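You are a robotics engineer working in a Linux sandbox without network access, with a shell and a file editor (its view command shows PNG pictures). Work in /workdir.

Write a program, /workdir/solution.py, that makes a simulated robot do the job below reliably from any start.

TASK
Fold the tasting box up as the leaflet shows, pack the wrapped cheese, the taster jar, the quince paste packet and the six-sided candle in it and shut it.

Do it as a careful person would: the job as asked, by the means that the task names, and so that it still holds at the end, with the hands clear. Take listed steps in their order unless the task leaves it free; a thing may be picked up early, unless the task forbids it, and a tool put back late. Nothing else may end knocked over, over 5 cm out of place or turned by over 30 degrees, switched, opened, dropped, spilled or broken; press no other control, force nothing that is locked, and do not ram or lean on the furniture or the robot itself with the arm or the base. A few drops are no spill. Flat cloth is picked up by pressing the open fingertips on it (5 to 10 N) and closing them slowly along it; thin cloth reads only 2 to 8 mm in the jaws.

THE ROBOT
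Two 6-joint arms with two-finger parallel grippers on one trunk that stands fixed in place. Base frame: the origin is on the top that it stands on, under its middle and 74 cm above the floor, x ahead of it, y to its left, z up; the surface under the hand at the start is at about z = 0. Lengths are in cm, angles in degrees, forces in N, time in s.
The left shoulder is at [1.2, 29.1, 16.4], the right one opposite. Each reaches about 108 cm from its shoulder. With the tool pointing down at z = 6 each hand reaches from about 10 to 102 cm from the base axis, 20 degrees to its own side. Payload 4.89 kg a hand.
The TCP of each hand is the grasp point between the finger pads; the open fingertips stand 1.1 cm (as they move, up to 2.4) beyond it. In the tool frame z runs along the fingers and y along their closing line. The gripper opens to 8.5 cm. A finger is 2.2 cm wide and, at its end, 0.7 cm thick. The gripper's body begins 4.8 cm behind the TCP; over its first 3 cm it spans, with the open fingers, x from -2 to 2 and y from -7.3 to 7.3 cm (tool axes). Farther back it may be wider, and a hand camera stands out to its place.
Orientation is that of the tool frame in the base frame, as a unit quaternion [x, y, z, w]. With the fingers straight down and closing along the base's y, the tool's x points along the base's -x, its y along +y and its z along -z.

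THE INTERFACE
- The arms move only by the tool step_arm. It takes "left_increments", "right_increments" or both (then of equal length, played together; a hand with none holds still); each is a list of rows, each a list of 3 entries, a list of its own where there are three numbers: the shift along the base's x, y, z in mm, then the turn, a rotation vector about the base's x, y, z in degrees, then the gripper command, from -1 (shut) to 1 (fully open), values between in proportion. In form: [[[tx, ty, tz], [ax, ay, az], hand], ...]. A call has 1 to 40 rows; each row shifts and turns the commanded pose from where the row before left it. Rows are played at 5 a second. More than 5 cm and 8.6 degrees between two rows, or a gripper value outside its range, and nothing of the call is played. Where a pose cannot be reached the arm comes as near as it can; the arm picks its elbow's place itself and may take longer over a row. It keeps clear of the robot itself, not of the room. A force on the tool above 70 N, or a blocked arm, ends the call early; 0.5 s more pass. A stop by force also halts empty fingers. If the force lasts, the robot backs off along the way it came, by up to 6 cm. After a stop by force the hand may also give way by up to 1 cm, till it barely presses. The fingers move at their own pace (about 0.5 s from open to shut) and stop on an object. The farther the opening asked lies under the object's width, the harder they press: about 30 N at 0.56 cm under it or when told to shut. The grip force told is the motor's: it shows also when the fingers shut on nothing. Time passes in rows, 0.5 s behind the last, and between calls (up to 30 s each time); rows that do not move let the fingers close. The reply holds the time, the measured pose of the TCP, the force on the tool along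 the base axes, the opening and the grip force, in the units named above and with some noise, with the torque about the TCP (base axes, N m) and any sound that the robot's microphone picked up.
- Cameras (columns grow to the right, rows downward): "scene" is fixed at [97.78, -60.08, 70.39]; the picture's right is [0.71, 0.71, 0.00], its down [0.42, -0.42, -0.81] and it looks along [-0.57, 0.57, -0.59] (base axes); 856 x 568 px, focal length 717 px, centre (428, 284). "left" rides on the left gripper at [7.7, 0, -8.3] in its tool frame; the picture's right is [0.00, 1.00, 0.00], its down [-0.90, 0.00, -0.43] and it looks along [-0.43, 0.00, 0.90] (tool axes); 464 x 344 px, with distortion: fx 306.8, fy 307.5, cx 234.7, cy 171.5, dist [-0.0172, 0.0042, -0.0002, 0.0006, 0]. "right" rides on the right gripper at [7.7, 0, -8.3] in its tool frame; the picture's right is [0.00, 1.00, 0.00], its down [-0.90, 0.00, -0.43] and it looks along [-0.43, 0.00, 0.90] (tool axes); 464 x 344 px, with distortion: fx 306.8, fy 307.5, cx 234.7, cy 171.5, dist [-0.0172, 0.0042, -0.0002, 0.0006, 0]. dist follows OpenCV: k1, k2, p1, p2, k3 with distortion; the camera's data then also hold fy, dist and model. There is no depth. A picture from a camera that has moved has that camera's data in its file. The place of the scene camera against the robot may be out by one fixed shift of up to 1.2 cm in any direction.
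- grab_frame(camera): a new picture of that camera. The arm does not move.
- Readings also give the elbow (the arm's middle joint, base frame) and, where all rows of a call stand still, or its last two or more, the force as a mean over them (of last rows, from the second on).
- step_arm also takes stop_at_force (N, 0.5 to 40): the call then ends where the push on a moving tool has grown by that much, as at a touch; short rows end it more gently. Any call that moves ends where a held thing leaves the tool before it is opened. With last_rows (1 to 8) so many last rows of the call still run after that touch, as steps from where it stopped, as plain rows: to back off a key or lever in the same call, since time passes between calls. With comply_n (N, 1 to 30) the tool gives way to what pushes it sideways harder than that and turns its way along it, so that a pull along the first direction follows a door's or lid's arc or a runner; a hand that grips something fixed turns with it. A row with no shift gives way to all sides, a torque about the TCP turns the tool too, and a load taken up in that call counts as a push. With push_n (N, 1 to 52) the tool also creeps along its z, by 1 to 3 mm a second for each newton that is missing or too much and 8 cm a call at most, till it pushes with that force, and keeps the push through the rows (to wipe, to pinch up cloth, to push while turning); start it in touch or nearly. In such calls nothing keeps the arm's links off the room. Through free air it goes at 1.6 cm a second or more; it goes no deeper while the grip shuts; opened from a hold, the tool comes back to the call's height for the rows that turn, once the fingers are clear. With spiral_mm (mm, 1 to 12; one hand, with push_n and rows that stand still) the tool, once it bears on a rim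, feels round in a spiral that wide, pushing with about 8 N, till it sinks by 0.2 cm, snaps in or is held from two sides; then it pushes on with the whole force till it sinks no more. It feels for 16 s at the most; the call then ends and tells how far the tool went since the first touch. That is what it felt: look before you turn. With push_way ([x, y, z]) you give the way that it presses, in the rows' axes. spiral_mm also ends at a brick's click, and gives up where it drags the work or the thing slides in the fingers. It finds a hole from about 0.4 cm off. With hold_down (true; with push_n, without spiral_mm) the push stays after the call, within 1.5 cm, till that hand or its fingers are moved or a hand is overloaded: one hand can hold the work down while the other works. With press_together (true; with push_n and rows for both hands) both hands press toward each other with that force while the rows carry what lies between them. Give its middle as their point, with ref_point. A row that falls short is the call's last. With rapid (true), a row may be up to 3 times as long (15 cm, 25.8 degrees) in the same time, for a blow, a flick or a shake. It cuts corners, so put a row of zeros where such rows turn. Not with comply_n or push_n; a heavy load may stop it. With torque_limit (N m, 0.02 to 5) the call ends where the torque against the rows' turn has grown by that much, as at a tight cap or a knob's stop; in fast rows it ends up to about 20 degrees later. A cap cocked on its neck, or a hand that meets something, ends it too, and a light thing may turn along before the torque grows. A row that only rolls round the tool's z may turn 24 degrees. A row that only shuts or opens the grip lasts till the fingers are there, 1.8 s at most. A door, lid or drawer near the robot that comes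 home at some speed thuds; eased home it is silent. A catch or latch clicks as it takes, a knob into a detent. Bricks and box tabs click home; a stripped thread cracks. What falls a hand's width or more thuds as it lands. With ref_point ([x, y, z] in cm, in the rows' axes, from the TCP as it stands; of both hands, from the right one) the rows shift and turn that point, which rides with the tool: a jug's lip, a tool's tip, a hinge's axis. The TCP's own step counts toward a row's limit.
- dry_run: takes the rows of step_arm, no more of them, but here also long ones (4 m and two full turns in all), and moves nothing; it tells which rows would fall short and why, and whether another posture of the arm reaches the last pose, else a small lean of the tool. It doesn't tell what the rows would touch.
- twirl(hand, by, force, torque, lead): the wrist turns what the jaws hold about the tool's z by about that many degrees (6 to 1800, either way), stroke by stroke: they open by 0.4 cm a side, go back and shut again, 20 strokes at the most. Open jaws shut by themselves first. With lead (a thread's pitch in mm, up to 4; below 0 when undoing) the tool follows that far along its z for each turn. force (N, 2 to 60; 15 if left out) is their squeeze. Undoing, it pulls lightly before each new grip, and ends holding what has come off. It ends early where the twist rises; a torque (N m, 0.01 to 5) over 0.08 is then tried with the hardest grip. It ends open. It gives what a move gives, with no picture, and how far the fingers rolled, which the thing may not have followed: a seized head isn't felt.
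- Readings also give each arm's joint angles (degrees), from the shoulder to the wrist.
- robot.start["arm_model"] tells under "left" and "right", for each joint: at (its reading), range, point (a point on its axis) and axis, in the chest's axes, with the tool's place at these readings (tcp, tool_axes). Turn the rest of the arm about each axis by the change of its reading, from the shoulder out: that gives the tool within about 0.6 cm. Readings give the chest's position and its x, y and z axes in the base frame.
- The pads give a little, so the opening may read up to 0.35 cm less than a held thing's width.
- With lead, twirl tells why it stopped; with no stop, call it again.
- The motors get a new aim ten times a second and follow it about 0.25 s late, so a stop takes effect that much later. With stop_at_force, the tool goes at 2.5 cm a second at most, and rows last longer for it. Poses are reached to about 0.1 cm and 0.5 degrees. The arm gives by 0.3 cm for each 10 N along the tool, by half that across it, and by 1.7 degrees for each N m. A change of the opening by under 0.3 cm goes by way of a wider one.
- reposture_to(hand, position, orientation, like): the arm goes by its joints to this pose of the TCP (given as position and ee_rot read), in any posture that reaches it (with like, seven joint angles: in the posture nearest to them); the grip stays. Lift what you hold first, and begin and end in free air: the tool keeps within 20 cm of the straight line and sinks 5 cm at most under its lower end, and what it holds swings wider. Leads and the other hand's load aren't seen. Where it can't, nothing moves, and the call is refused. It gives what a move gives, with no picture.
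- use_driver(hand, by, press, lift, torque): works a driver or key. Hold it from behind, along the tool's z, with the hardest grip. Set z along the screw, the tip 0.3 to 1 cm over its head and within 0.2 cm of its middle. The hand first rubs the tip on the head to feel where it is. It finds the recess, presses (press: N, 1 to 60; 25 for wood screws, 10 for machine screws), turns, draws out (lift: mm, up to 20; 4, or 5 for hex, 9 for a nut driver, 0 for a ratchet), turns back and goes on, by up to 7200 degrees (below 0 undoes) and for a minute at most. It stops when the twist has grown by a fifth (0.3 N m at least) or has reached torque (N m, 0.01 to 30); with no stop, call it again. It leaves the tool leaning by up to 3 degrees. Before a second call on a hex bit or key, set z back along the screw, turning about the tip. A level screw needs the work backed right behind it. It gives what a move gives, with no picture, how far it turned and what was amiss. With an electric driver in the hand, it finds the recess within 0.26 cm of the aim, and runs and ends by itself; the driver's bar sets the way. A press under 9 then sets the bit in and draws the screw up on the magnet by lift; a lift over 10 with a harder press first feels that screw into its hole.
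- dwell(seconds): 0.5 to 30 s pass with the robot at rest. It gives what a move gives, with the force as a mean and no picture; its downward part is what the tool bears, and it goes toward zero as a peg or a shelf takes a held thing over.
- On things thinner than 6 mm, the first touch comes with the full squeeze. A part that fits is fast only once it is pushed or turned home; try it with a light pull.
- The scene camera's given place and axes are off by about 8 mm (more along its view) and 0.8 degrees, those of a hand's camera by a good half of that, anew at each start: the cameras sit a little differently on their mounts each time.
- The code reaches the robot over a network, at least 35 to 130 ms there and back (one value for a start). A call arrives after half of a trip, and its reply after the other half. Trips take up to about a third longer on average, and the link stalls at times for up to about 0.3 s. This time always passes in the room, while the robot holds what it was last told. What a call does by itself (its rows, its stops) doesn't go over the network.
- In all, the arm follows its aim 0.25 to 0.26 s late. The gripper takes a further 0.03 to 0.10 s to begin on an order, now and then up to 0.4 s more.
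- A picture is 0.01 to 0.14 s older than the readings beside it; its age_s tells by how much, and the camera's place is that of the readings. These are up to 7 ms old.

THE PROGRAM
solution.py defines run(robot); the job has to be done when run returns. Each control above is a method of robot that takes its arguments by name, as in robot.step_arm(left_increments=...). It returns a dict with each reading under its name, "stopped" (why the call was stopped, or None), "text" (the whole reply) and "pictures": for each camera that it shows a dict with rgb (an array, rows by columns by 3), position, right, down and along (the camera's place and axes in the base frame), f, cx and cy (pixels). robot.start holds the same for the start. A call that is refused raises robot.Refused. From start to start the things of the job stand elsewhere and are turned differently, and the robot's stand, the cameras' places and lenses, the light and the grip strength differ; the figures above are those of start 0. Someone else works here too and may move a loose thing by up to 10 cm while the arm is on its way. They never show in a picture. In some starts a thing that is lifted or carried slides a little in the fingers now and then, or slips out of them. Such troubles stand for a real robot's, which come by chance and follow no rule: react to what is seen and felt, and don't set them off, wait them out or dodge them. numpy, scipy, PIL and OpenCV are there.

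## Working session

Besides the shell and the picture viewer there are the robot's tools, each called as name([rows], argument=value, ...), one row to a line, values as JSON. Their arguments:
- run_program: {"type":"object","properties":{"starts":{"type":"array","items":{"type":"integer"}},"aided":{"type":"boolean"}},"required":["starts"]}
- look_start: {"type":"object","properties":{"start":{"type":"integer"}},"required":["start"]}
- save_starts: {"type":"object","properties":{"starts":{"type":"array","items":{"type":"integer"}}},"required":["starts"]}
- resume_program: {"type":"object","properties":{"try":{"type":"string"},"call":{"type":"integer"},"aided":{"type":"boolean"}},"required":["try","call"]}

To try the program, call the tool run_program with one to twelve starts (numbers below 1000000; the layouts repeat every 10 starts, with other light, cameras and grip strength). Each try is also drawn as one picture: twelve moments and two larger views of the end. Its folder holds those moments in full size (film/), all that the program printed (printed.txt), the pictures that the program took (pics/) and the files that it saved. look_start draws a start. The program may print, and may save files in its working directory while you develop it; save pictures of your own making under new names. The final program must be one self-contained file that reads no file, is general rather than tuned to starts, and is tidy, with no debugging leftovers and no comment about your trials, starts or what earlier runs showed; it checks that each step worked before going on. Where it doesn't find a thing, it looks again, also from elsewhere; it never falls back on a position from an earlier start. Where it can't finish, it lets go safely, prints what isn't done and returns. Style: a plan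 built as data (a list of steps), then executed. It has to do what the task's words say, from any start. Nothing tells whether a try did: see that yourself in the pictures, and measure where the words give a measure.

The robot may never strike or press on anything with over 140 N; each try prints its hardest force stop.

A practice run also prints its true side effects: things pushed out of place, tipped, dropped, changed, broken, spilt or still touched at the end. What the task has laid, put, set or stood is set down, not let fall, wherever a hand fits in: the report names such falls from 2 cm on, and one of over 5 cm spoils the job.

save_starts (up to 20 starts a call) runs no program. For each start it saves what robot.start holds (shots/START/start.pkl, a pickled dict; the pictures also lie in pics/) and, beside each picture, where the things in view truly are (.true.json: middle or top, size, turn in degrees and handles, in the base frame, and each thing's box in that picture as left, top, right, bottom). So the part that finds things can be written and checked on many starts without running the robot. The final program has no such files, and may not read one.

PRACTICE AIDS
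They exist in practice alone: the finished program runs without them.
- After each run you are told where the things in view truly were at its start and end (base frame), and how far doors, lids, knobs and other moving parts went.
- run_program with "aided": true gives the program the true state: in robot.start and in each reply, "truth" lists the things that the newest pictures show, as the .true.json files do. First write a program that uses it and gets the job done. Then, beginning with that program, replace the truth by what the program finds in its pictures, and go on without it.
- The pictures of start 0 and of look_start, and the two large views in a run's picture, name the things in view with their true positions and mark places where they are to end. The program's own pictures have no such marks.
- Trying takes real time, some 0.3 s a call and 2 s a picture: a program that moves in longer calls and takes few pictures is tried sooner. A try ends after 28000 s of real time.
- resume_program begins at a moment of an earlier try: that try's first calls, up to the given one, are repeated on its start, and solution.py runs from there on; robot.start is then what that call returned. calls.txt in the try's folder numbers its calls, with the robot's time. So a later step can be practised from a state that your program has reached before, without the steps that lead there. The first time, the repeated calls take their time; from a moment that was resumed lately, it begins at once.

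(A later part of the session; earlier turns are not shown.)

```bash
cd /workdir && cat src/a_*.py src/b_*.py src/c_*.py
```

```text
"""Folds the tasting box as its leaflet shows, packs the four things in it and shuts it."""
import re
from collections import namedtuple
from contextlib import suppress
from itertools import product

import cv2
import numpy as np
from scipy.ndimage import map_coordinates
from scipy.sparse.csgraph import dijkstra
from scipy.spatial.transform import Rotation

# ---------------------------------------------------------------- geometry (cm, degrees)

HANDS = ('left', 'right')
X, Y, UP = np.eye(3)
OPEN, FINGER = 8.5, 2.2                      # the widest opening and a finger's width
NOWHERE = (0, 0, 0)                          # the place at which a thing's own frame is the base frame

Pose = namedtuple('Pose', 'p R w')          # TCP, tool axes, opening


def sind(a):
    return np.sin(np.radians(a))


def cosd(a):
    return np.cos(np.radians(a))


def unit(v):
    return np.asarray(v, float) / np.linalg.norm(v)


def wrap(a):
    return (a + 180) % 360 - 180


def other(hand):
    return HANDS[hand == 'left']


def steps(a, b, size):
    """Values from a to b, both included, at most `size` apart."""
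    return np.linspace(a, b, max(1, int(np.ceil(abs(b - a) / size))) + 1)


def turn(yaw):
    """Rotation matrices about the vertical."""
    c, s, o = cosd(yaw), sind(yaw), np.zeros_like(yaw, float)
    return np.stack([np.stack(row, -1) for row in ((c, -s, o), (s, c, o), (o, o, o + 1))], -2)


def put(place, points):
    """Points of a thing's own frame in the base frame; a place is (x, y, yaw)."""
    return np.asarray(points, float) @ turn(place[2]).T + [place[0], place[1], 0]


def take(place, points):
    """Points of the base frame in a thing's own frame."""
    return (np.asarray(points, float) - [place[0], place[1], 0]) @ turn(place[2])


def tool(along, camera):
    """Tool axes with the fingers pointing `along` and the camera towards `camera`."""
    z = unit(along)
    x = unit(np.asarray(camera, float) - z * (z @ camera))
    return np.column_stack([x, np.cross(z, x), z])


def tip_length(w):
    """How far the fingertips stand beyond the TCP at an opening."""
    return np.sqrt(32.5 - (w / 2 - .6) ** 2) - 3.29


def tip_pose(tip, along, camera, w=0.):
    """The pose that has the middle between the fingertips at `tip`."""
    R = tool(along, camera)
    return Pose(np.asarray(tip, float) - tip_length(w) * R[:, 2], R, w)


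def heading(azimuth):
    return np.array([cosd(azimuth), sind(azimuth), 0])


def leaning(tip, lean, azimuth, roll=0., w=0.):
    """A hand that leans towards an azimuth; its camera is `roll` degrees on from that side."""
    along = -UP * cosd(lean) - heading(azimuth) * sind(lean)
    return tip_pose(tip, along, cosd(roll) * heading(azimuth) + sind(roll) * heading(azimuth + 90), w)


def placed(place, pose):
    return Pose(put(place, pose.p), turn(place[2]) @ pose.R, pose.w)


def moved(pose, shift=0., w=None):
    return Pose(pose.p + shift, pose.R, pose.w if w is None else w)


# ---------------------------------------------------------------- the arms

SHOULDER = np.array([6, 42, 16.39])
MIRROR = {'left': np.array([1., 1, 1]), 'right': np.array([1., -1, 1])}
JOINT_RANGE = np.array([[-170, 170], [-95, 112], [2, 164], [-66, 273], [12, 168], [-175, 175]], float)
UPPER, FORE, OFFSET, WRIST, REACH = 42.5, 39.2, 13.4, 10., 24.2


def dot(a, b):
    return (a * b).sum(-1)


def arm_plane(q1):
    o = np.zeros_like(q1)
    return np.stack([cosd(q1), -sind(q1), o], -1), np.stack([sind(q1), cosd(q1), o], -1)


def joints(hand, p, R):
    """Joint angles for tool poses (any leading shape); NaN where a pose is out of reach."""
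    z, x = R[..., 2] * MIRROR[hand], R[..., 0] * MIRROR[hand]
    wrist = p * MIRROR[hand] - REACH * z - SHOULDER
    with np.errstate(invalid='ignore', divide='ignore'):
        q1 = -np.degrees(np.arctan2(wrist[..., 1], wrist[..., 0])
                         + np.arcsin(OFFSET / np.hypot(wrist[..., 0], wrist[..., 1])))
        e, n = arm_plane(q1)
        q5 = np.degrees(np.arccos(-dot(z, n)))
        a = np.degrees(np.arctan2(-dot(z, e), -z[..., 2]))
        u = cosd(a)[..., None] * e - sind(a)[..., None] * UP
        r, h = dot(wrist - WRIST * u, e), wrist[..., 2] - WRIST * u[..., 2]
        q3 = np.degrees(np.arccos((r * r + h * h - UPPER ** 2 - FORE ** 2) / (2 * UPPER * FORE)))
    q2 = np.degrees(np.arctan2(r, h) - np.arctan2(FORE * sind(q3), UPPER + FORE * cosd(q3)))
    q6 = np.degrees(np.arctan2(dot(np.cross(u, x), z), -dot(u, x)))
    return np.stack([wrap(q1), q2, q3, (q2 + q3 - a + 66) % 360 - 66, q5, q6], -1)


def skeleton(q):
    """The left arm's sideways axis, elbow, wrist point, wrist axis and tool axes z and x."""
    c = [q[..., i, None] for i in range(6)]
    e, n = arm_plane(q[..., 0])
    elbow = SHOULDER + UPPER * (sind(c[1]) * e + cosd(c[1]) * UP)
    wrist = elbow + FORE * (sind(c[1] + c[2]) * e + cosd(c[1] + c[2]) * UP)
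    a = c[1] + c[2] - c[3]
    u = cosd(a) * e - sind(a) * UP
    z = -sind(c[4]) * (sind(a) * e + cosd(a) * UP) - cosd(c[4]) * n
    return n, elbow, wrist, u, z, np.cross(z, u) * sind(c[5]) - u * cosd(c[5])


def tool_at(hand, q):
    n, _, wrist, u, z, x = skeleton(q)
    z, x = z * MIRROR[hand], x * MIRROR[hand]
    return (wrist - OFFSET * n + WRIST * u) * MIRROR[hand] + REACH * z, np.stack([x, np.cross(z, x), z], -1)


# The arm as balls: first the links from the shoulder out, then the gripper, last the fingers.
LINK_RADII = [7, 6.5] + [6.3] * 2 + [5.2] * 6 + [5.8] * 3 + [4.2] * 7 + [4.4] * 6
GRIPPER = np.array([[0, 0, -26.5, 4.2], [0, 0, -21.5, 4.3], [0, 0, -16.5, 4.1], [0, 0, -12, 3.9], [0, 0, -8, 3.7],
                    [8.2, 0, -9.5, 2.6], [5, 0, -11, 1.8], [-4.2, 1.2, -9.8, 2.1], [-4.2, -1.2, -9.8, 2.1]])
RADII = np.array(LINK_RADII + list(GRIPPER[:, 3]) + [1.9, 1.6, 1.1, 1.1] * 2)
BERTH = RADII + np.pad([0, .5, 1, 1.3, 1, 1, 1.3, 2, 3, 4, .5, 1.5, 4.2] + [.5] * 7 + [2, 1.5, 1.5, .5, .3], (0, 18))    # kept by the controller
ROOT, OUTER, LINKS, HAND = slice(0, 8), slice(20, None), slice(0, len(LINK_RADII)), slice(len(LINK_RADII), None)
FINGERS = np.isin(np.arange(len(RADII)), len(RADII) - np.array([1, 2, 5, 6]))


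def hand_balls(tcp, x, z, w):
    y, w = np.cross(z, x), np.asarray(w, float)[..., None]
    tip = tip_length(w)
    finger = ((4.5 + .13 * w, -5.8), (1.9 + .38 * w, tip - 5.6), (w / 2 + .2, tip - 2.8), (w / 2 + .1, tip - .9))
    return np.stack([tcp + a * x + b * y + c * z for a, b, c, _ in GRIPPER]
                    + [tcp + s * b * y + c * z for s in (1, -1) for b, c in finger], -2)


def balls(hand, q, w):
    """Middles of the arm's balls for joint angles (..., 6) and openings (...)."""
    n, elbow, wrist, u, z, x = skeleton(q)
    top = SHOULDER + 0 * n
    links = ([top - 11 * UP, top + UP, top - 8 * n, top - 15.5 * n]
             + [top + (elbow - top) * t - 13.8 * n for t in np.arange(1, 7) / 7]
             + [elbow - d * n for d in (2, 8, 14.5)]
             + [elbow + (wrist - elbow) * t - .7 * n for t in np.arange(1, 8) / 8]
             + [wrist - d * n for d in (-1.5, 3.5, 8.5)]
             + [wrist - OFFSET * n + d * u for d in (-1.5, 2.5, 6.5)])
    tcp = wrist - OFFSET * n + WRIST * u + REACH * z
    return np.concatenate([np.stack(links, -2), hand_balls(tcp, x, z, w)], -2) * MIRROR[hand]


def arm_balls(hand, poses):
    """The balls of an arm in each of some poses."""
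    p, R, w = map(np.array, zip(*poses))
    return balls(hand, joints(hand, p, R), w)


def gap(a, ra, b, rb):
    """The least distance between two sets of balls."""
    d2 = dot(a, a)[..., :, None] + dot(b, b)[..., None, :] - 2 * a @ np.swapaxes(b, -1, -2)
    return (np.sqrt(np.maximum(d2, 0)) - ra[:, None] - rb).min((-1, -2))


def apart(a, b):
    """How far the balls of two arms are from where the controller stops them."""
    return gap(a, BERTH, b, BERTH) + .5


MAST = np.array([[0, 0, 2.5, 6.2], [5, 0, 10.5, 3.8], [0, 0, 10.5, 4], [-6, 0, 10.5, 3.8]]
                + [[-.2 * (z - 13), 0, z, 3.2] for z in range(15, 90, 5)])


# ---------------------------------------------------------------- moving the arms

class Trouble(Exception):
    """A step did not go as planned."""


class OutOfReach(Trouble):
    """The controller did not let an arm go all the way."""


class Arms:
    """Plays lists of poses and keeps track of what the arms were told and what they feel."""

    def __init__(self, robot):
        self.robot = robot
        self.last = robot.start
        self.heard = []
        self.aim = {hand: self.pose(hand) for hand in HANDS}

    def pose(self, hand):
        R = Rotation.from_quat(self.last[hand + '_ee_rot']).as_matrix()
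        return Pose(np.array(self.last[hand + '_position']), R, min(OPEN, self.width(hand)))

    def width(self, hand):
        return max(0., self.last[hand + '_grip_width'])

    def force(self, hand):
        return np.array(self.last[hand + '_ft_force'])

    def settle(self, hand):
        """Takes the measured pose as the commanded one; true in free air and after a stop."""
        self.aim[hand] = moved(self.pose(hand), w=self.aim[hand].w)

    def rows(self, hand, way, speed):
        """The rows along a way, each with the pose that it ends at."""
        rows, a = [], self.aim[hand]
        for b in way:
            shift = b.p - a.p
            spin = Rotation.from_matrix(b.R @ a.R.T).as_rotvec(degrees=True)
            n = max(1, int(np.ceil(max(np.linalg.norm(shift) / speed, np.linalg.norm(spin) / 8))))
            row = [list(shift * 10 / n), list(spin / n), float(np.clip(2 * b.w / OPEN - 1, -1, 1))]
            rows += [(row, b)] * n
            a = b
        return rows

    def play(self, ways, speed=3., still=1, **options):
        """Moves along {hand: poses}; tells whether a touch that was asked for ended the move."""
        rows = {hand: self.rows(hand, way, speed) for hand, way in ways.items()}
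        count = max(map(len, rows.values())) + still
        for some in rows.values():
            some += [([[0, 0, 0], [0, 0, 0], some[-1][0][2]], some[-1][1])] * (count - len(some))
        for first in range(0, count, 40):
            part = {hand + '_increments': [row for row, _ in some[first:first + 40]] for hand, some in rows.items()}
            self.last = self.robot.step_arm(**part, **options)
            self.heard += re.findall(r'\w+', ' '.join(re.findall(r'heard: (.*)', self.last['text'])))
            stop = self.last['stopped']
            short = re.search(r'row \d+: ([^;]*); short by ([\d.]+) cm and ([\d.]+) degrees', self.last['text'])
            if short and not stop and max(float(short[2]), float(short[3]) / 6) > .45:
                self.aim.update({hand: moved(self.pose(hand), w=some[min(count, first + 40) - 1][1].w) for hand, some in rows.items()})
                raise OutOfReach(short[1])
            if not stop:
                continue
            row = re.search(r'row (\d+)', stop)
            done = min(count, first + (int(row.group(1)) if row else 1)) - 1
            for hand, some in rows.items():
                self.aim[hand] = moved(self.pose(hand), w=some[done][1].w)
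            if 'as much as was asked' in stop:
                return True
            if 'left the tool' not in stop:
                raise Trouble(stop)
            rest = {hand: list({id(pose): pose for _, pose in some[done:]}.values()) for hand, some in rows.items()}
            return self.play(rest, speed, still, **options)
        self.aim.update({hand: way[-1] for hand, way in ways.items()})
        return False

    def go(self, hand, *way, **options):
        return self.play({hand: list(way)}, **options)

    def shift(self, hand, by, w=None, **options):
        return self.go(hand, moved(self.aim[hand], by, w), **options)

    def touch(self, hand, by, force=3):
        return self.shift(hand, by, speed=.2, still=0, stop_at_force=force)

    def press(self, hand, direction, force, **options):
        self.shift(hand, 0, still=5, push_n=force, push_way=list(direction), **options)

    def back_off(self, hand, by, w=None):
        """Leaves a contact, in which the commanded pose may have crept."""
        self.shift(hand, by, w, still=2)
        self.settle(hand)


# ---------------------------------------------------------------- the box, the leaflet and the things

# The box's frame has its origin under the middle of the base and y towards the lid.
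RIGHT, LEFT, BACK, FRONT = 1, -1, 1, -1
SIDE_NAME, END_NAME = {RIGHT: 'right', LEFT: 'left'}, {BACK: 'back', FRONT: 'front'}
CARD, WALL, LID, FLAP, WING = .3, 5.3, 18.29, 4.4, 4.5
SIDE_X, EAR_Y, FRONT_Y, BACK_Y, WING_X = 9.12, 9.3, -9.7, 9.65, 8.7
LID_Y = BACK_Y + WALL
FLAP_Y = LID_Y + LID

Panel = namedtuple('Panel', 'parent at out outline')       # the crease's place and the way from it to the panel


def both_sides(*half):
    return list(half) + [(-x, y) for x, y in reversed(half)]


PANELS = {
    'base': Panel(None, (0, BACK_Y), (0, -1), both_sides((SIDE_X, FRONT_Y), (SIDE_X, BACK_Y))),
    'front wall': Panel('base', (0, FRONT_Y), (0, -1), both_sides((9.1, -15), (9.1, FRONT_Y))),
    'wall top': Panel('front wall', (0, -15), (0, -1), both_sides((8.9, -15.62), (8.9, -15))),
    'inner wall': Panel('wall top', (0, -15.62), (0, -1), both_sides((8.6, -20.72), (8.9, -15.62))),
    'back wall': Panel('base', (0, BACK_Y), (0, 1), both_sides((9.1, BACK_Y), (9.1, LID_Y))),
    'lid': Panel('back wall', (0, LID_Y), (0, 1), both_sides((WING_X, LID_Y), (WING_X, FLAP_Y))),
    'flap': Panel('lid', (0, FLAP_Y), (0, 1), both_sides((8.25, FLAP_Y), (7.05, 37.68))),
}
for side, word in SIDE_NAME.items():
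    PANELS[f'{word} side'] = Panel('base', (side * SIDE_X, 0), (side, 0), np.array(
        [(SIDE_X, -EAR_Y), (14.48, -EAR_Y), (14.48, EAR_Y), (SIDE_X, EAR_Y)]) * (side, 1))
    PANELS[f'{word} wing'] = Panel('lid', (side * WING_X, 0), (side, 0), np.array(
        [(WING_X, 15.3), (10, 15.85), (11.2, 17), (12.4, 18.8), (13.25, 20.6), (13.25, 30.75), (WING_X, 32.55)]) * (side, 1))
    for end, which in END_NAME.items():
        PANELS[f'{word} {which} ear'] = Panel(f'{word} side', (0, end * EAR_Y), (0, end), np.array(
            [(9.32, EAR_Y), (14.26, EAR_Y), (14.26, 13.3), (13.3, 15.27), (9.32, 15.27)]) * (side, end))


def panel_frames(place, angles):
    """For each panel the rotation and shift from the flat blank to the base frame."""
    frames = {None: (turn(place[2]), put(place, [0, 0, 0]))}
    for name, panel in PANELS.items():
        R, t = frames[panel.parent]
        x, y = panel.out
        K, a = np.array([[0, 0, -x], [0, 0, -y], [x, y, 0]]), angles.get(name, 0)
        bend, at = np.eye(3) + sind(a) * K + (1 - cosd(a)) * K @ K, np.array([*panel.at, CARD / 2])
        frames[name] = R @ bend, t + R @ (at - bend @ at)
    return frames


def panel_corners(angles):
    """The corners of each panel in the box's frame."""
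    frames = panel_frames((0, 0, 0), angles)
    return {name: np.asarray(panel.outline) @ frames[name][0][:, :2].T + frames[name][1] for name, panel in PANELS.items()}


def box_slabs(place, angles):
    """The panels as slabs: middle, axes and half sizes."""
    frames, slabs = panel_frames(place, angles), []
    for name, panel in PANELS.items():
        (R, t), low, high = frames[name], np.min(panel.outline, 0), np.max(panel.outline, 0)
        slabs.append((R @ [*(low + high) / 2, CARD / 2] + t, R, np.array([*(high - low) / 2, CARD / 2])))
    return slabs


def slab_gap(points, slabs):
    """The distance from each point to the nearest slab."""
    least = np.full(points.shape[:-1], 99. ** 2)
    for middle, R, half in slabs:
        beyond = np.maximum(np.abs((points - middle) @ R) - half, 0)
        least = np.minimum(least, np.einsum('...i,...i', beyond, beyond))
    return np.sqrt(least)


# The leaflet's frame has its origin under the middle of its foot and y towards its back.
BOARD_WIDTH, BOARD_LENGTH, BOARD_SLOPE, FOOT = 42., 29.7, 63., 19.3
BOARD_EDGE, BOARD_UP = -FOOT / 2 * Y, np.array([0, cosd(BOARD_SLOPE), sind(BOARD_SLOPE)])


def leaflet_slabs(place):
    R = turn(place[2])
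    board = R @ np.column_stack([X, BOARD_UP, np.cross(X, BOARD_UP)])
    return [(put(place, BOARD_EDGE + BOARD_UP * BOARD_LENGTH / 2), board, np.array([BOARD_WIDTH / 2, BOARD_LENGTH / 2, .3])),
            (put(place, [0, 0, 0]), R, np.array([BOARD_WIDTH / 2, FOOT / 2, .5])),
            (put(place, [0, 3.4, 7]), R, np.array([1, 5, 7]))]


def polygon(corners, width):
    """A regular outline that is `width` across its flats, with a flat towards x."""
    a = (np.arange(corners) + .5) * 360 / corners
    return np.column_stack([cosd(a), sind(a)]) * width / 2 / cosd(180 / corners)


# Each thing is gripped across its own x; after `period` degrees it looks the same again.
Thing = namedtuple('Thing', 'outline height period middle rim')
THINGS = {
    'cheese': Thing(polygon(24, 5.2), 2.8, 15, 'white', 'white'),
    'jar': Thing(polygon(24, 4.8), 3.1, 15, 'white', 'yellow'),
    'quince paste': Thing(np.array(both_sides((2.2, -3.3), (2.2, 3.3))), 2.4, 180, 'red', 'red'),
    'candle': Thing(polygon(6, 4.3), 2.6, 60, 'yellow', 'yellow'),
}


def thing_slab(name, place):
    thing = THINGS[name]
    return put(place, [0, 0, thing.height / 2]), turn(place[2]), np.array([*thing.outline.max(0), thing.height / 2])


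def grasp(name, lean=0, roll=0):
    """The hand's pose on a thing, in the thing's frame."""
    tip = 1.7 * UP - .8 * (UP * cosd(lean) + Y * sind(lean)) + .6 * sind(lean) * UP
    return leaning(tip, lean, 90, roll, 2 * THINGS[name].outline[:, 0].max())
```

```bash
cd /workdir && cat dev/ops.py dev/e18.py dev/e22.py; cat dev/lg.sh dev/mk.py; sh dev/lg.sh 042_start5 5 | cut -c1-220 | head -70
```

```text
def wall(x,h,sg,y,cam,top=164):
    H=Hinge(x,h,[9.12*sg,y],[sg,0],cam)
    r,z0=H.lift(5.3,load=15,pre=.5); r+=.1
    H.go([H.arc(r,0,z0)],mm=5,hold=2)
    H.go([H.arc(r,t,z0) for t in range(3,31,3)]+[H.arc(np.interp(t,[30,70],[r,4.2]),t,z0,al=np.interp(t,[30,60],[3.5,15])) for t in range(33,71,4)]+[H.push(5.3,t,4.2) for t in range(75,top+1,5)],hold=1)
    c=top
    for k in range(4):
        H.go([H.push(5.3,c,4.2)],hold=2); u,z=H.tip(); a=np.degrees(np.arctan2(z-.15,u))+2; H.log(f'over {c:.0f} {a:.1f}')
        if a>top-1.5: break
        c+=top-a
    H.go([H.push(5.3,t,4.2) for t in range(top,60,-10)]+[H(3,8,5)],hold=1); H.log('rest')
def ears(x,h,end):
    for sg in (1,-1):
        H=Hinge(x,h,[9.12*sg,9.3*end],[sg,0],[0,end])
        def ear(p,r=3.4,w=6.5):
            h=1.1*abs(sind(p))+.5*abs(cosd(p))+.15
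            return H(-r*sind(p)+h*cosd(p)+.45,2.3,0,w,-1,along=r*cosd(p)+h*sind(p))
        a=ear(-70); H.go([(a[0]+[0,0,7],a[1],a[2]),a],hold=1)
        H.go([ear(p) for p in range(-70,151,10)],hold=1); H.log('ear')
        H.go([H(.15,2.3,0,2.6,1,along=-3.4)],hold=2,mm=8); H.log('support')
        H.go([H(1.5,2.3,0,6.5,1,along=-3.4)],hold=2); H.go([H(1.5,9,0,6.5,1,along=-3.4)],hold=1); H.log('ear rest')
def front_up(x,h):
    H=Hinge(x,h,[0,-9.7],[0,-1],[-1,0]); r=9.5
    S=lambda t,a,dz=0: H(r*cosd(t),r*sind(t)+dz,0,0,0,along=-a-1.1)
    H.go([S(0,9.3,9),S(0,9.3,.5)],hold=1); x.touch(h,[0,0,-1.5],f=3); z0=H.tip(0)[1]
    a=8.4; H.go([S(0,9.2,z0)])
    for k in range(6):
        H.go([S(0,a,z0-.05)],hold=3,mm=4); F=-np.array(x.last[h+'_ft_force'])@H.cam; H.log(f'pre {z0:.2f} a={a:.2f} P={F:.1f}')
        if F>7: break
        a-=min(.3,(9-F)/30)
    H.go([S(t,a,z0) for t in range(3,22,3)],hold=1); H.log(f"21 P={-np.array(x.last[h+'_ft_force'])@H.cam:.1f}")
    H.go([S(t,a,z0) for t in range(24,37,3)]+[S(36,10),H(14,6,10,0,0,along=-10)],hold=1); H.log('rest')
def front_push(x,h):
    H=Hinge(x,h,[0,-9.7],[0,-1],[-1,0])
    H.go([H(12.5,6,45),H(12,.55,45)],hold=1); H.go([H(10,.55,45)],mm=4,stop_at_force=8); H.log('under')
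    H.go([H(np.interp(t,[0,60],[10,8.3])*cosd(t)+.15*sind(t),.55*cosd(t)+np.interp(t,[0,60],[10,8.3])*sind(t),np.interp(t,[20,70],[45,20])) for t in range(5,93,4)],hold=1); H.log('up')
    H.go([H(4,9,25),H(10,11,30),H(11,6,40,4.1)],hold=1); H.log('out')
def front_roll(x,h):
    H=Hinge(x,h,[0,-9.7],[0,-1],[-1,0])
    H.go([H(13,7,40,4.1,-1),H(12,3.6,40,4.1,-1)]+[H(8.7*cosd(t)+.7*sind(t),8.7*sind(t),40,4.1,-1) for t in range(25,91,5)],hold=1); H.log('in')
    def roll(p,r=3.4):
        hu,hz=np.interp(p,[0,90,180],[0,-.2,-.62]),5.45
        iu,iz=hu-r*sind(p)+.15*cosd(p),hz+r*cosd(p)+.15*sind(p); al=np.interp(p,[60,90,135,170],[40,25,10,0])
        return H(iu,iz,al,4.1 if p<60 else (.17-iu)/cosd(al),-1)
    for p0,p1 in ((0,45),(45,90),(90,120),(120,150),(150,170),(170,180)):
        H.go([roll(p) for p in range(p0+5,p1+1,5)],hold=2); H.log(f'roll {p1}')
        if p1 in (90,150): x.grab('scene')
    H.go([H(-.3,2.05,0,0,0)],hold=4); H.log('squeeze')
    H.go([H(-.3,2.05,0,4,0)],hold=3); H.log('open')
    H.go([H(-.3,14,0,4,0)],hold=1); H.log('away'); x.grab('scene'); x.grab(h)
def flap(x,h,o,d,cam,L,top,load=15):
    H=Hinge(x,h,o,d,cam); rr=L-1.1
    r,z0=H.lift(L,load=load,pre=.5); r+=.1
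    H.go([H.arc(r,0,z0)],mm=5,hold=2)
    H.go([H.arc(r,t,z0) for t in range(3,31,3)]+[H.arc(np.interp(t,[30,70],[r,rr]),t,z0,al=np.interp(t,[30,60],[3.5,15])) for t in range(33,71,4)]+[H.push(L,t,rr) for t in range(75,top+1,5)],hold=1)
    c=top
    for k in range(4):
        H.go([H.push(L,c,rr)],hold=2); u,z=H.tip(); a=np.degrees(np.arctan2(z-.15,u))+2; H.log(f'over {c:.0f} {a:.1f}')
        if a>top-1.5: break
        c+=top-a
    H.go([H.push(L,t,rr) for t in range(top,40,-10)]+[H(5,8,5)],hold=1); H.log('rest')
def away(x,h,p=None):
    p=p or [42,30 if h=='left' else -34,25]
    x.go(**{h:[(np.array([*x.cmd[h][0][:2],max(18,x.cmd[h][0][2])]),x.cmd[h][1]),(np.array(p,float),tool([0,0,-1],x=[-1,0,0]))]})
def pack(x,h,name,at,w):
    o=x.truth[name]; c,B=x.frame(); p=np.array([*o['centre'][:2],0.])
    base=np.array([6,42 if h=='left' else -42,0.])
    def best(ang,step,p):
        a0=np.degrees(np.arctan2(*(base-p)[1::-1])); return ang+step*np.round((a0-ang)/step)
    ya=best(o['yaw']+(90 if 'candle' in name else 0),180 if 'quince' in name else 60,p); R=tool(-UP,x=[cosd(ya),sind(ya),0])
    g=min(1,(w+2)/4.25-1); z=.5+tiplen(w)
    x.go(**{h:[(p+[0,0,16],R,g),(p+[0,0,z+.3],R,g)]},hold=1); x.go(**{h:[(p+[0,0,z],R,(w-.8)/4.25-1)]},hold=4); x.show(name,(h,))
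    q=c+B@[*at,0]; d=B@[*at,0]; yb=best(np.degrees(np.arctan2(d[1],d[0])),180,q); Q=tool(-UP,x=[cosd(yb),sind(yb),0])
    x.go(**{h:[(p+[0,0,14],R),(q+[0,0,14],Q),(q+[0,0,z+1.2],Q)]},hold=1); x.touch(h,[0,0,-2],f=3); x.show('set',(h,))
    x.go(**{h:[(x.cmd[h][0],Q,(w+1)/4.25-1)]},hold=3); x.shift(h,[0,0,12])
def lidpt(x,tb,tl,a,n,xx=0):
    c,B=x.frame() if not hasattr(x,'fr') else x.fr; g=tb+tl
    return c+B@[xx,9.65+5.3*cosd(tb)+a*cosd(g)+n*sind(g),.15+5.3*sind(tb)+a*sind(g)-n*cosd(g)]
def lean(x,al,cam):
    c,B=x.frame() if not hasattr(x,'fr') else x.fr
    return B@tool([0,-sind(al),-cosd(al)],x=cam)
def flappt(x,tb,tl,ph,s,n):
    c,B=x.fr; g=tb+tl+ph
    return lidpt(x,tb,tl,18.29,0)+B@[0,s*cosd(g)+n*sind(g),s*sind(g)-n*cosd(g)]
def vblock(x,tl,back=0,zz=3.8):
    c,B=x.fr; al=min(np.arange(0,80,.1),key=lambda a:abs(zz+8.5*sind(a)-5.6-(8.5*cosd(a)-.25)/np.tan(np.radians(tl))))
    R=lean(x,al,[-1,0,0]); return (c+B@[0,9.9+back-4.25*cosd(al),zz+4.25*sind(al)]-1.1*R[:,2],R,1)
def run(robot):
    x=X(robot); x.grab('scene')
    hold(x,'left',[0,1,.3],[0,-.67,-.74],[-1,0,0],f=48)
    for sg in (-1,1): wall(x,'right',sg,-4.5,[0,-1])
    x.grab('scene'); ears(x,'right',-1); x.grab('scene')
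    front_up(x,'right'); x.grab('scene'); front_roll(x,'right')
def run(robot):
    x=X(robot); x.g['right']=1.0/4.25-1; x.grab('scene')
    H=Hinge(x,'right',[0,-9.7],[0,-1],[-1,0])
    free(x,'left'); c,B=x.frame(); x.angles()
    R=B@tool([0,-.7,-.7],x=[-1,0,0]); P=lambda z:(c+B@[7,-9.25,z]-2.38*R[:,2],R,-1)
    x.go(left=[P(9),P(6.8)],hold=1); x.show(); x.touch('left',[0,0,-1.5],f=5); x.show(); x.angles()
    for f in (10,18,28,40):
        x.shift('left',[0,0,0],hold=5,push_n=f,push_way=[0,0,-1]); x.show(f'press {f}'); x.angles()
    x.grab('scene'); free(x,'left'); x.angles()
    H.go([H(-.3,2.3,0,4,0)],hold=3); H.log('open')
    H.go([H(-.3,14,0,4,0)],hold=1); H.log('away'); x.grab('scene'); x.grab('right')
#!/bin/bash
# lg.sh RUN fromstep [tostep]: log without the travel lines
awk -v a="$2" -v b="${3:-$2}" '/^== /{s=$2} (s>=a && s<=b)' /workdir/runs/$1/log.txt | sed 's/STOP stopped in row \([0-9]*\).*as much as was asked.*/TOUCH\1/; s/ base 0 cpu.*//; s/-0\([,)]\)/0\1/g' | grep -v -E "${X:-^[0-9]+ [0-9]+s travel.*\| *$}" | cut -c1-${W:-190}
"""mk.py [HELP=1] [UPTO=n] [TROUBLES=n] [from=runs/NNN_startK:step] -> solution.py with the dev wrapper; mk.py final -> plain."""
import sys,glob,pickle,numpy as np
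src=''.join(open(f).read() for f in sorted(glob.glob('/workdir/src/*.py')))
if sys.argv[1:]==['final']: open('/workdir/solution.py','w').write(src); sys.exit()
o=dict(HELP='1',UPTO='99',TROUBLES='4',FIRST='0',STATE='None'); o.update(a.split('=',1) for a in sys.argv[1:])
if 'from' in o:
    d,i=o.pop('from').split(':'); r=[r for r in pickle.load(open(f'/workdir/runs/{d}/records.pkl','rb')) if r['kind']=='step' and r['i']==int(i)][0]
    np.set_printoptions(precision=5); o['STATE']=repr(r['state']).replace('array(','np.array('); o['FIRST']=i; print('resume at call',r['state']['n'])
extra=open(o.pop('extra')).read() if 'extra' in o else ''
open('/workdir/solution.py','w').write(src+open('/workdir/dev/wrap.py').read()+''.join(f'{k} = {v}\n' for k,v in o.items())+extra)
== 5 roll the inner wall over and click its tabs home at call 159
   CHOICE right -1 2.9 cpu 0
   SEE#26 True err (0.01,-0.03,-0.15) 
165 288s hold_down<start L4 tip(0.07,2.91,1.71) w0.01 F(1,1,0) |   
166 290s touch<hold_down L13 tip(0.16,3.00,0.54) w0.01 F(0,0,-1) |  TOUCH8
167 292s press<hold_down L6 tip(0.15,2.98,0.44) w0.01 F(-2,-1,46) |   
   SEE#27 True err (0.03,-0.03,-0.18) 
171 297s work lF(-2,0,47) R20 tip(-2.60,-12.27,7.88) w4.01 F(0,-1,-1) | fw=88 wt=4 iw=4 rs=85 rfe=89 ls=85 lfe=89 at=(48.5,-4.9,3.6)  
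172 306s work lF(-2,0,47) R39 tip(-2.50,-8.95,2.71) w1.87 F(1,13,10) | fw=89 wt=97 iw=63 rs=90 rfe=90 ls=90 lfe=90  
173 307s back_off<let_go L5 tip(-0.37,3.59,5.46) w0.01 F(0,-1,0) rF(-3,0,17) | wt=96 iw=65 at=(48.5,-5.2,3.8)  
174 309s travel<let_go L5 tip(-0.22,3.50,15.53) w0.01 F(1,0,1) rF(-3,0,15) | wt=95 iw=66  
175 313s travel<bring L15 tip(7.36,-9.10,8.72) w0.01 F(0,0,0) rF(0,0,13) | wt=93 iw=69 at=(48.4,-5.2,3.8)  
176 314s work L2 tip(7.48,-9.08,7.03) w0.01 F(0,1,0) rF(-1,0,16) | wt=92 iw=70  
177 316s touch<work L10 tip(7.58,-9.21,5.66) w0.01 F(0,0,3) | wt=84 iw=81 at=(48.5,-5.1,3.7) TOUCH10
178 318s press<work L6 tip(7.60,-9.18,5.61) w0.01 F(-1,1,10) rF(1,0,4) | at=(48.5,-5.1,3.5)  
179 320s press<work L6 tip(7.59,-9.19,5.59) w0.01 F(-1,0,16) | iw=82  
180 322s press<work L6 tip(7.60,-9.20,5.58) w0.01 F(-5,1,27) rF(-2,-1,4) |   
181 323s press<work L6 tip(7.59,-9.20,5.57) w0.01 F(-6,2,39) |   
182 325s back_off<work L4 tip(7.54,-9.16,7.60) w0.01 F(0,0,0) rF(-1,-1,4) | wt=83 iw=83 at=(48.5,-5.1,3.7)  
183 326s work R3 tip(-2.48,-8.98,2.90) w4.04 F(0,1,1) | fw=87 wt=79 iw=64 at=(48.5,-5.1,3.8)  
184 328s work R4 tip(-2.00,-9.64,9.89) w4.04 F(0,0,0) | fw=51 wt=55 iw=48 rfe=88 lfe=88 at=(48.3,-4.6,1.8)  
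   SEE#28 True err (-0.02,-0.07,-0.07) wt:89/55 iw:90/48
   CHOICE right -1 2.9 cpu 0
   SEE#29 True err (-0.06,-0.07,-0.11) wt:88/55 iw:90/48
195 337s hold_down<start L4 tip(-0.11,2.95,1.77) w0.01 F(1,-1,0) |   
196 340s touch<hold_down L13 tip(-0.11,2.94,0.56) w0.01 F(1,0,1) |  TOUCH8
197 341s press<hold_down L6 tip(-0.12,2.94,0.42) w0.01 F(-1,2,46) |   
   SEE#30 True err (-0.05,-0.03,-0.16) wt:88/55 iw:90/48
201 347s work lF(-2,2,46) R21 tip(-2.68,-12.23,7.83) w4.04 F(0,0,0) |   
202 354s work R39 tip(-2.39,-7.12,4.94) w1.72 F(2,-3,10) | fw=62 wt=48 iw=72 rs=92 rfe=90 ls=92 lbe=-41 lfe=90 at=(48.2,-4.9,2.6) STOP stopped in row 34 (right hand): the force on the tool p
   RETREAT <run_path>.Trouble: stopped in row 34 (right hand): the force on the tool passed its limit at 73 N (the readings are from after the stop); the commanded pose is now the measured o
203 355s retreat<retreat lF(0,0,6) R2 tip(-2.39,-7.14,4.91) w1.72 F(1,-1,8) |   
204 356s back_off<retreat R5 tip(-2.51,-7.31,6.64) w1.45 F(0,0,0) | fw=50 wt=56 iw=56 rfe=88 lfe=88 at=(48.2,-4.9,2.4) STOP stopped in row 3 (right hand): the held thing left the tool; the c
205 357s back_off<retreat R4 tip(-2.37,-7.93,10.81) w1.45 F(-1,1,0) | wt=52 iw=51  
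206 359s back_off<let_go L5 tip(0.01,3.15,7.41) w0.01 F(0,0,0) |   
   SEE#31 True err (0.00,-0.00,-0.07) wt:87/52 iw:90/51
LEFT 14
```

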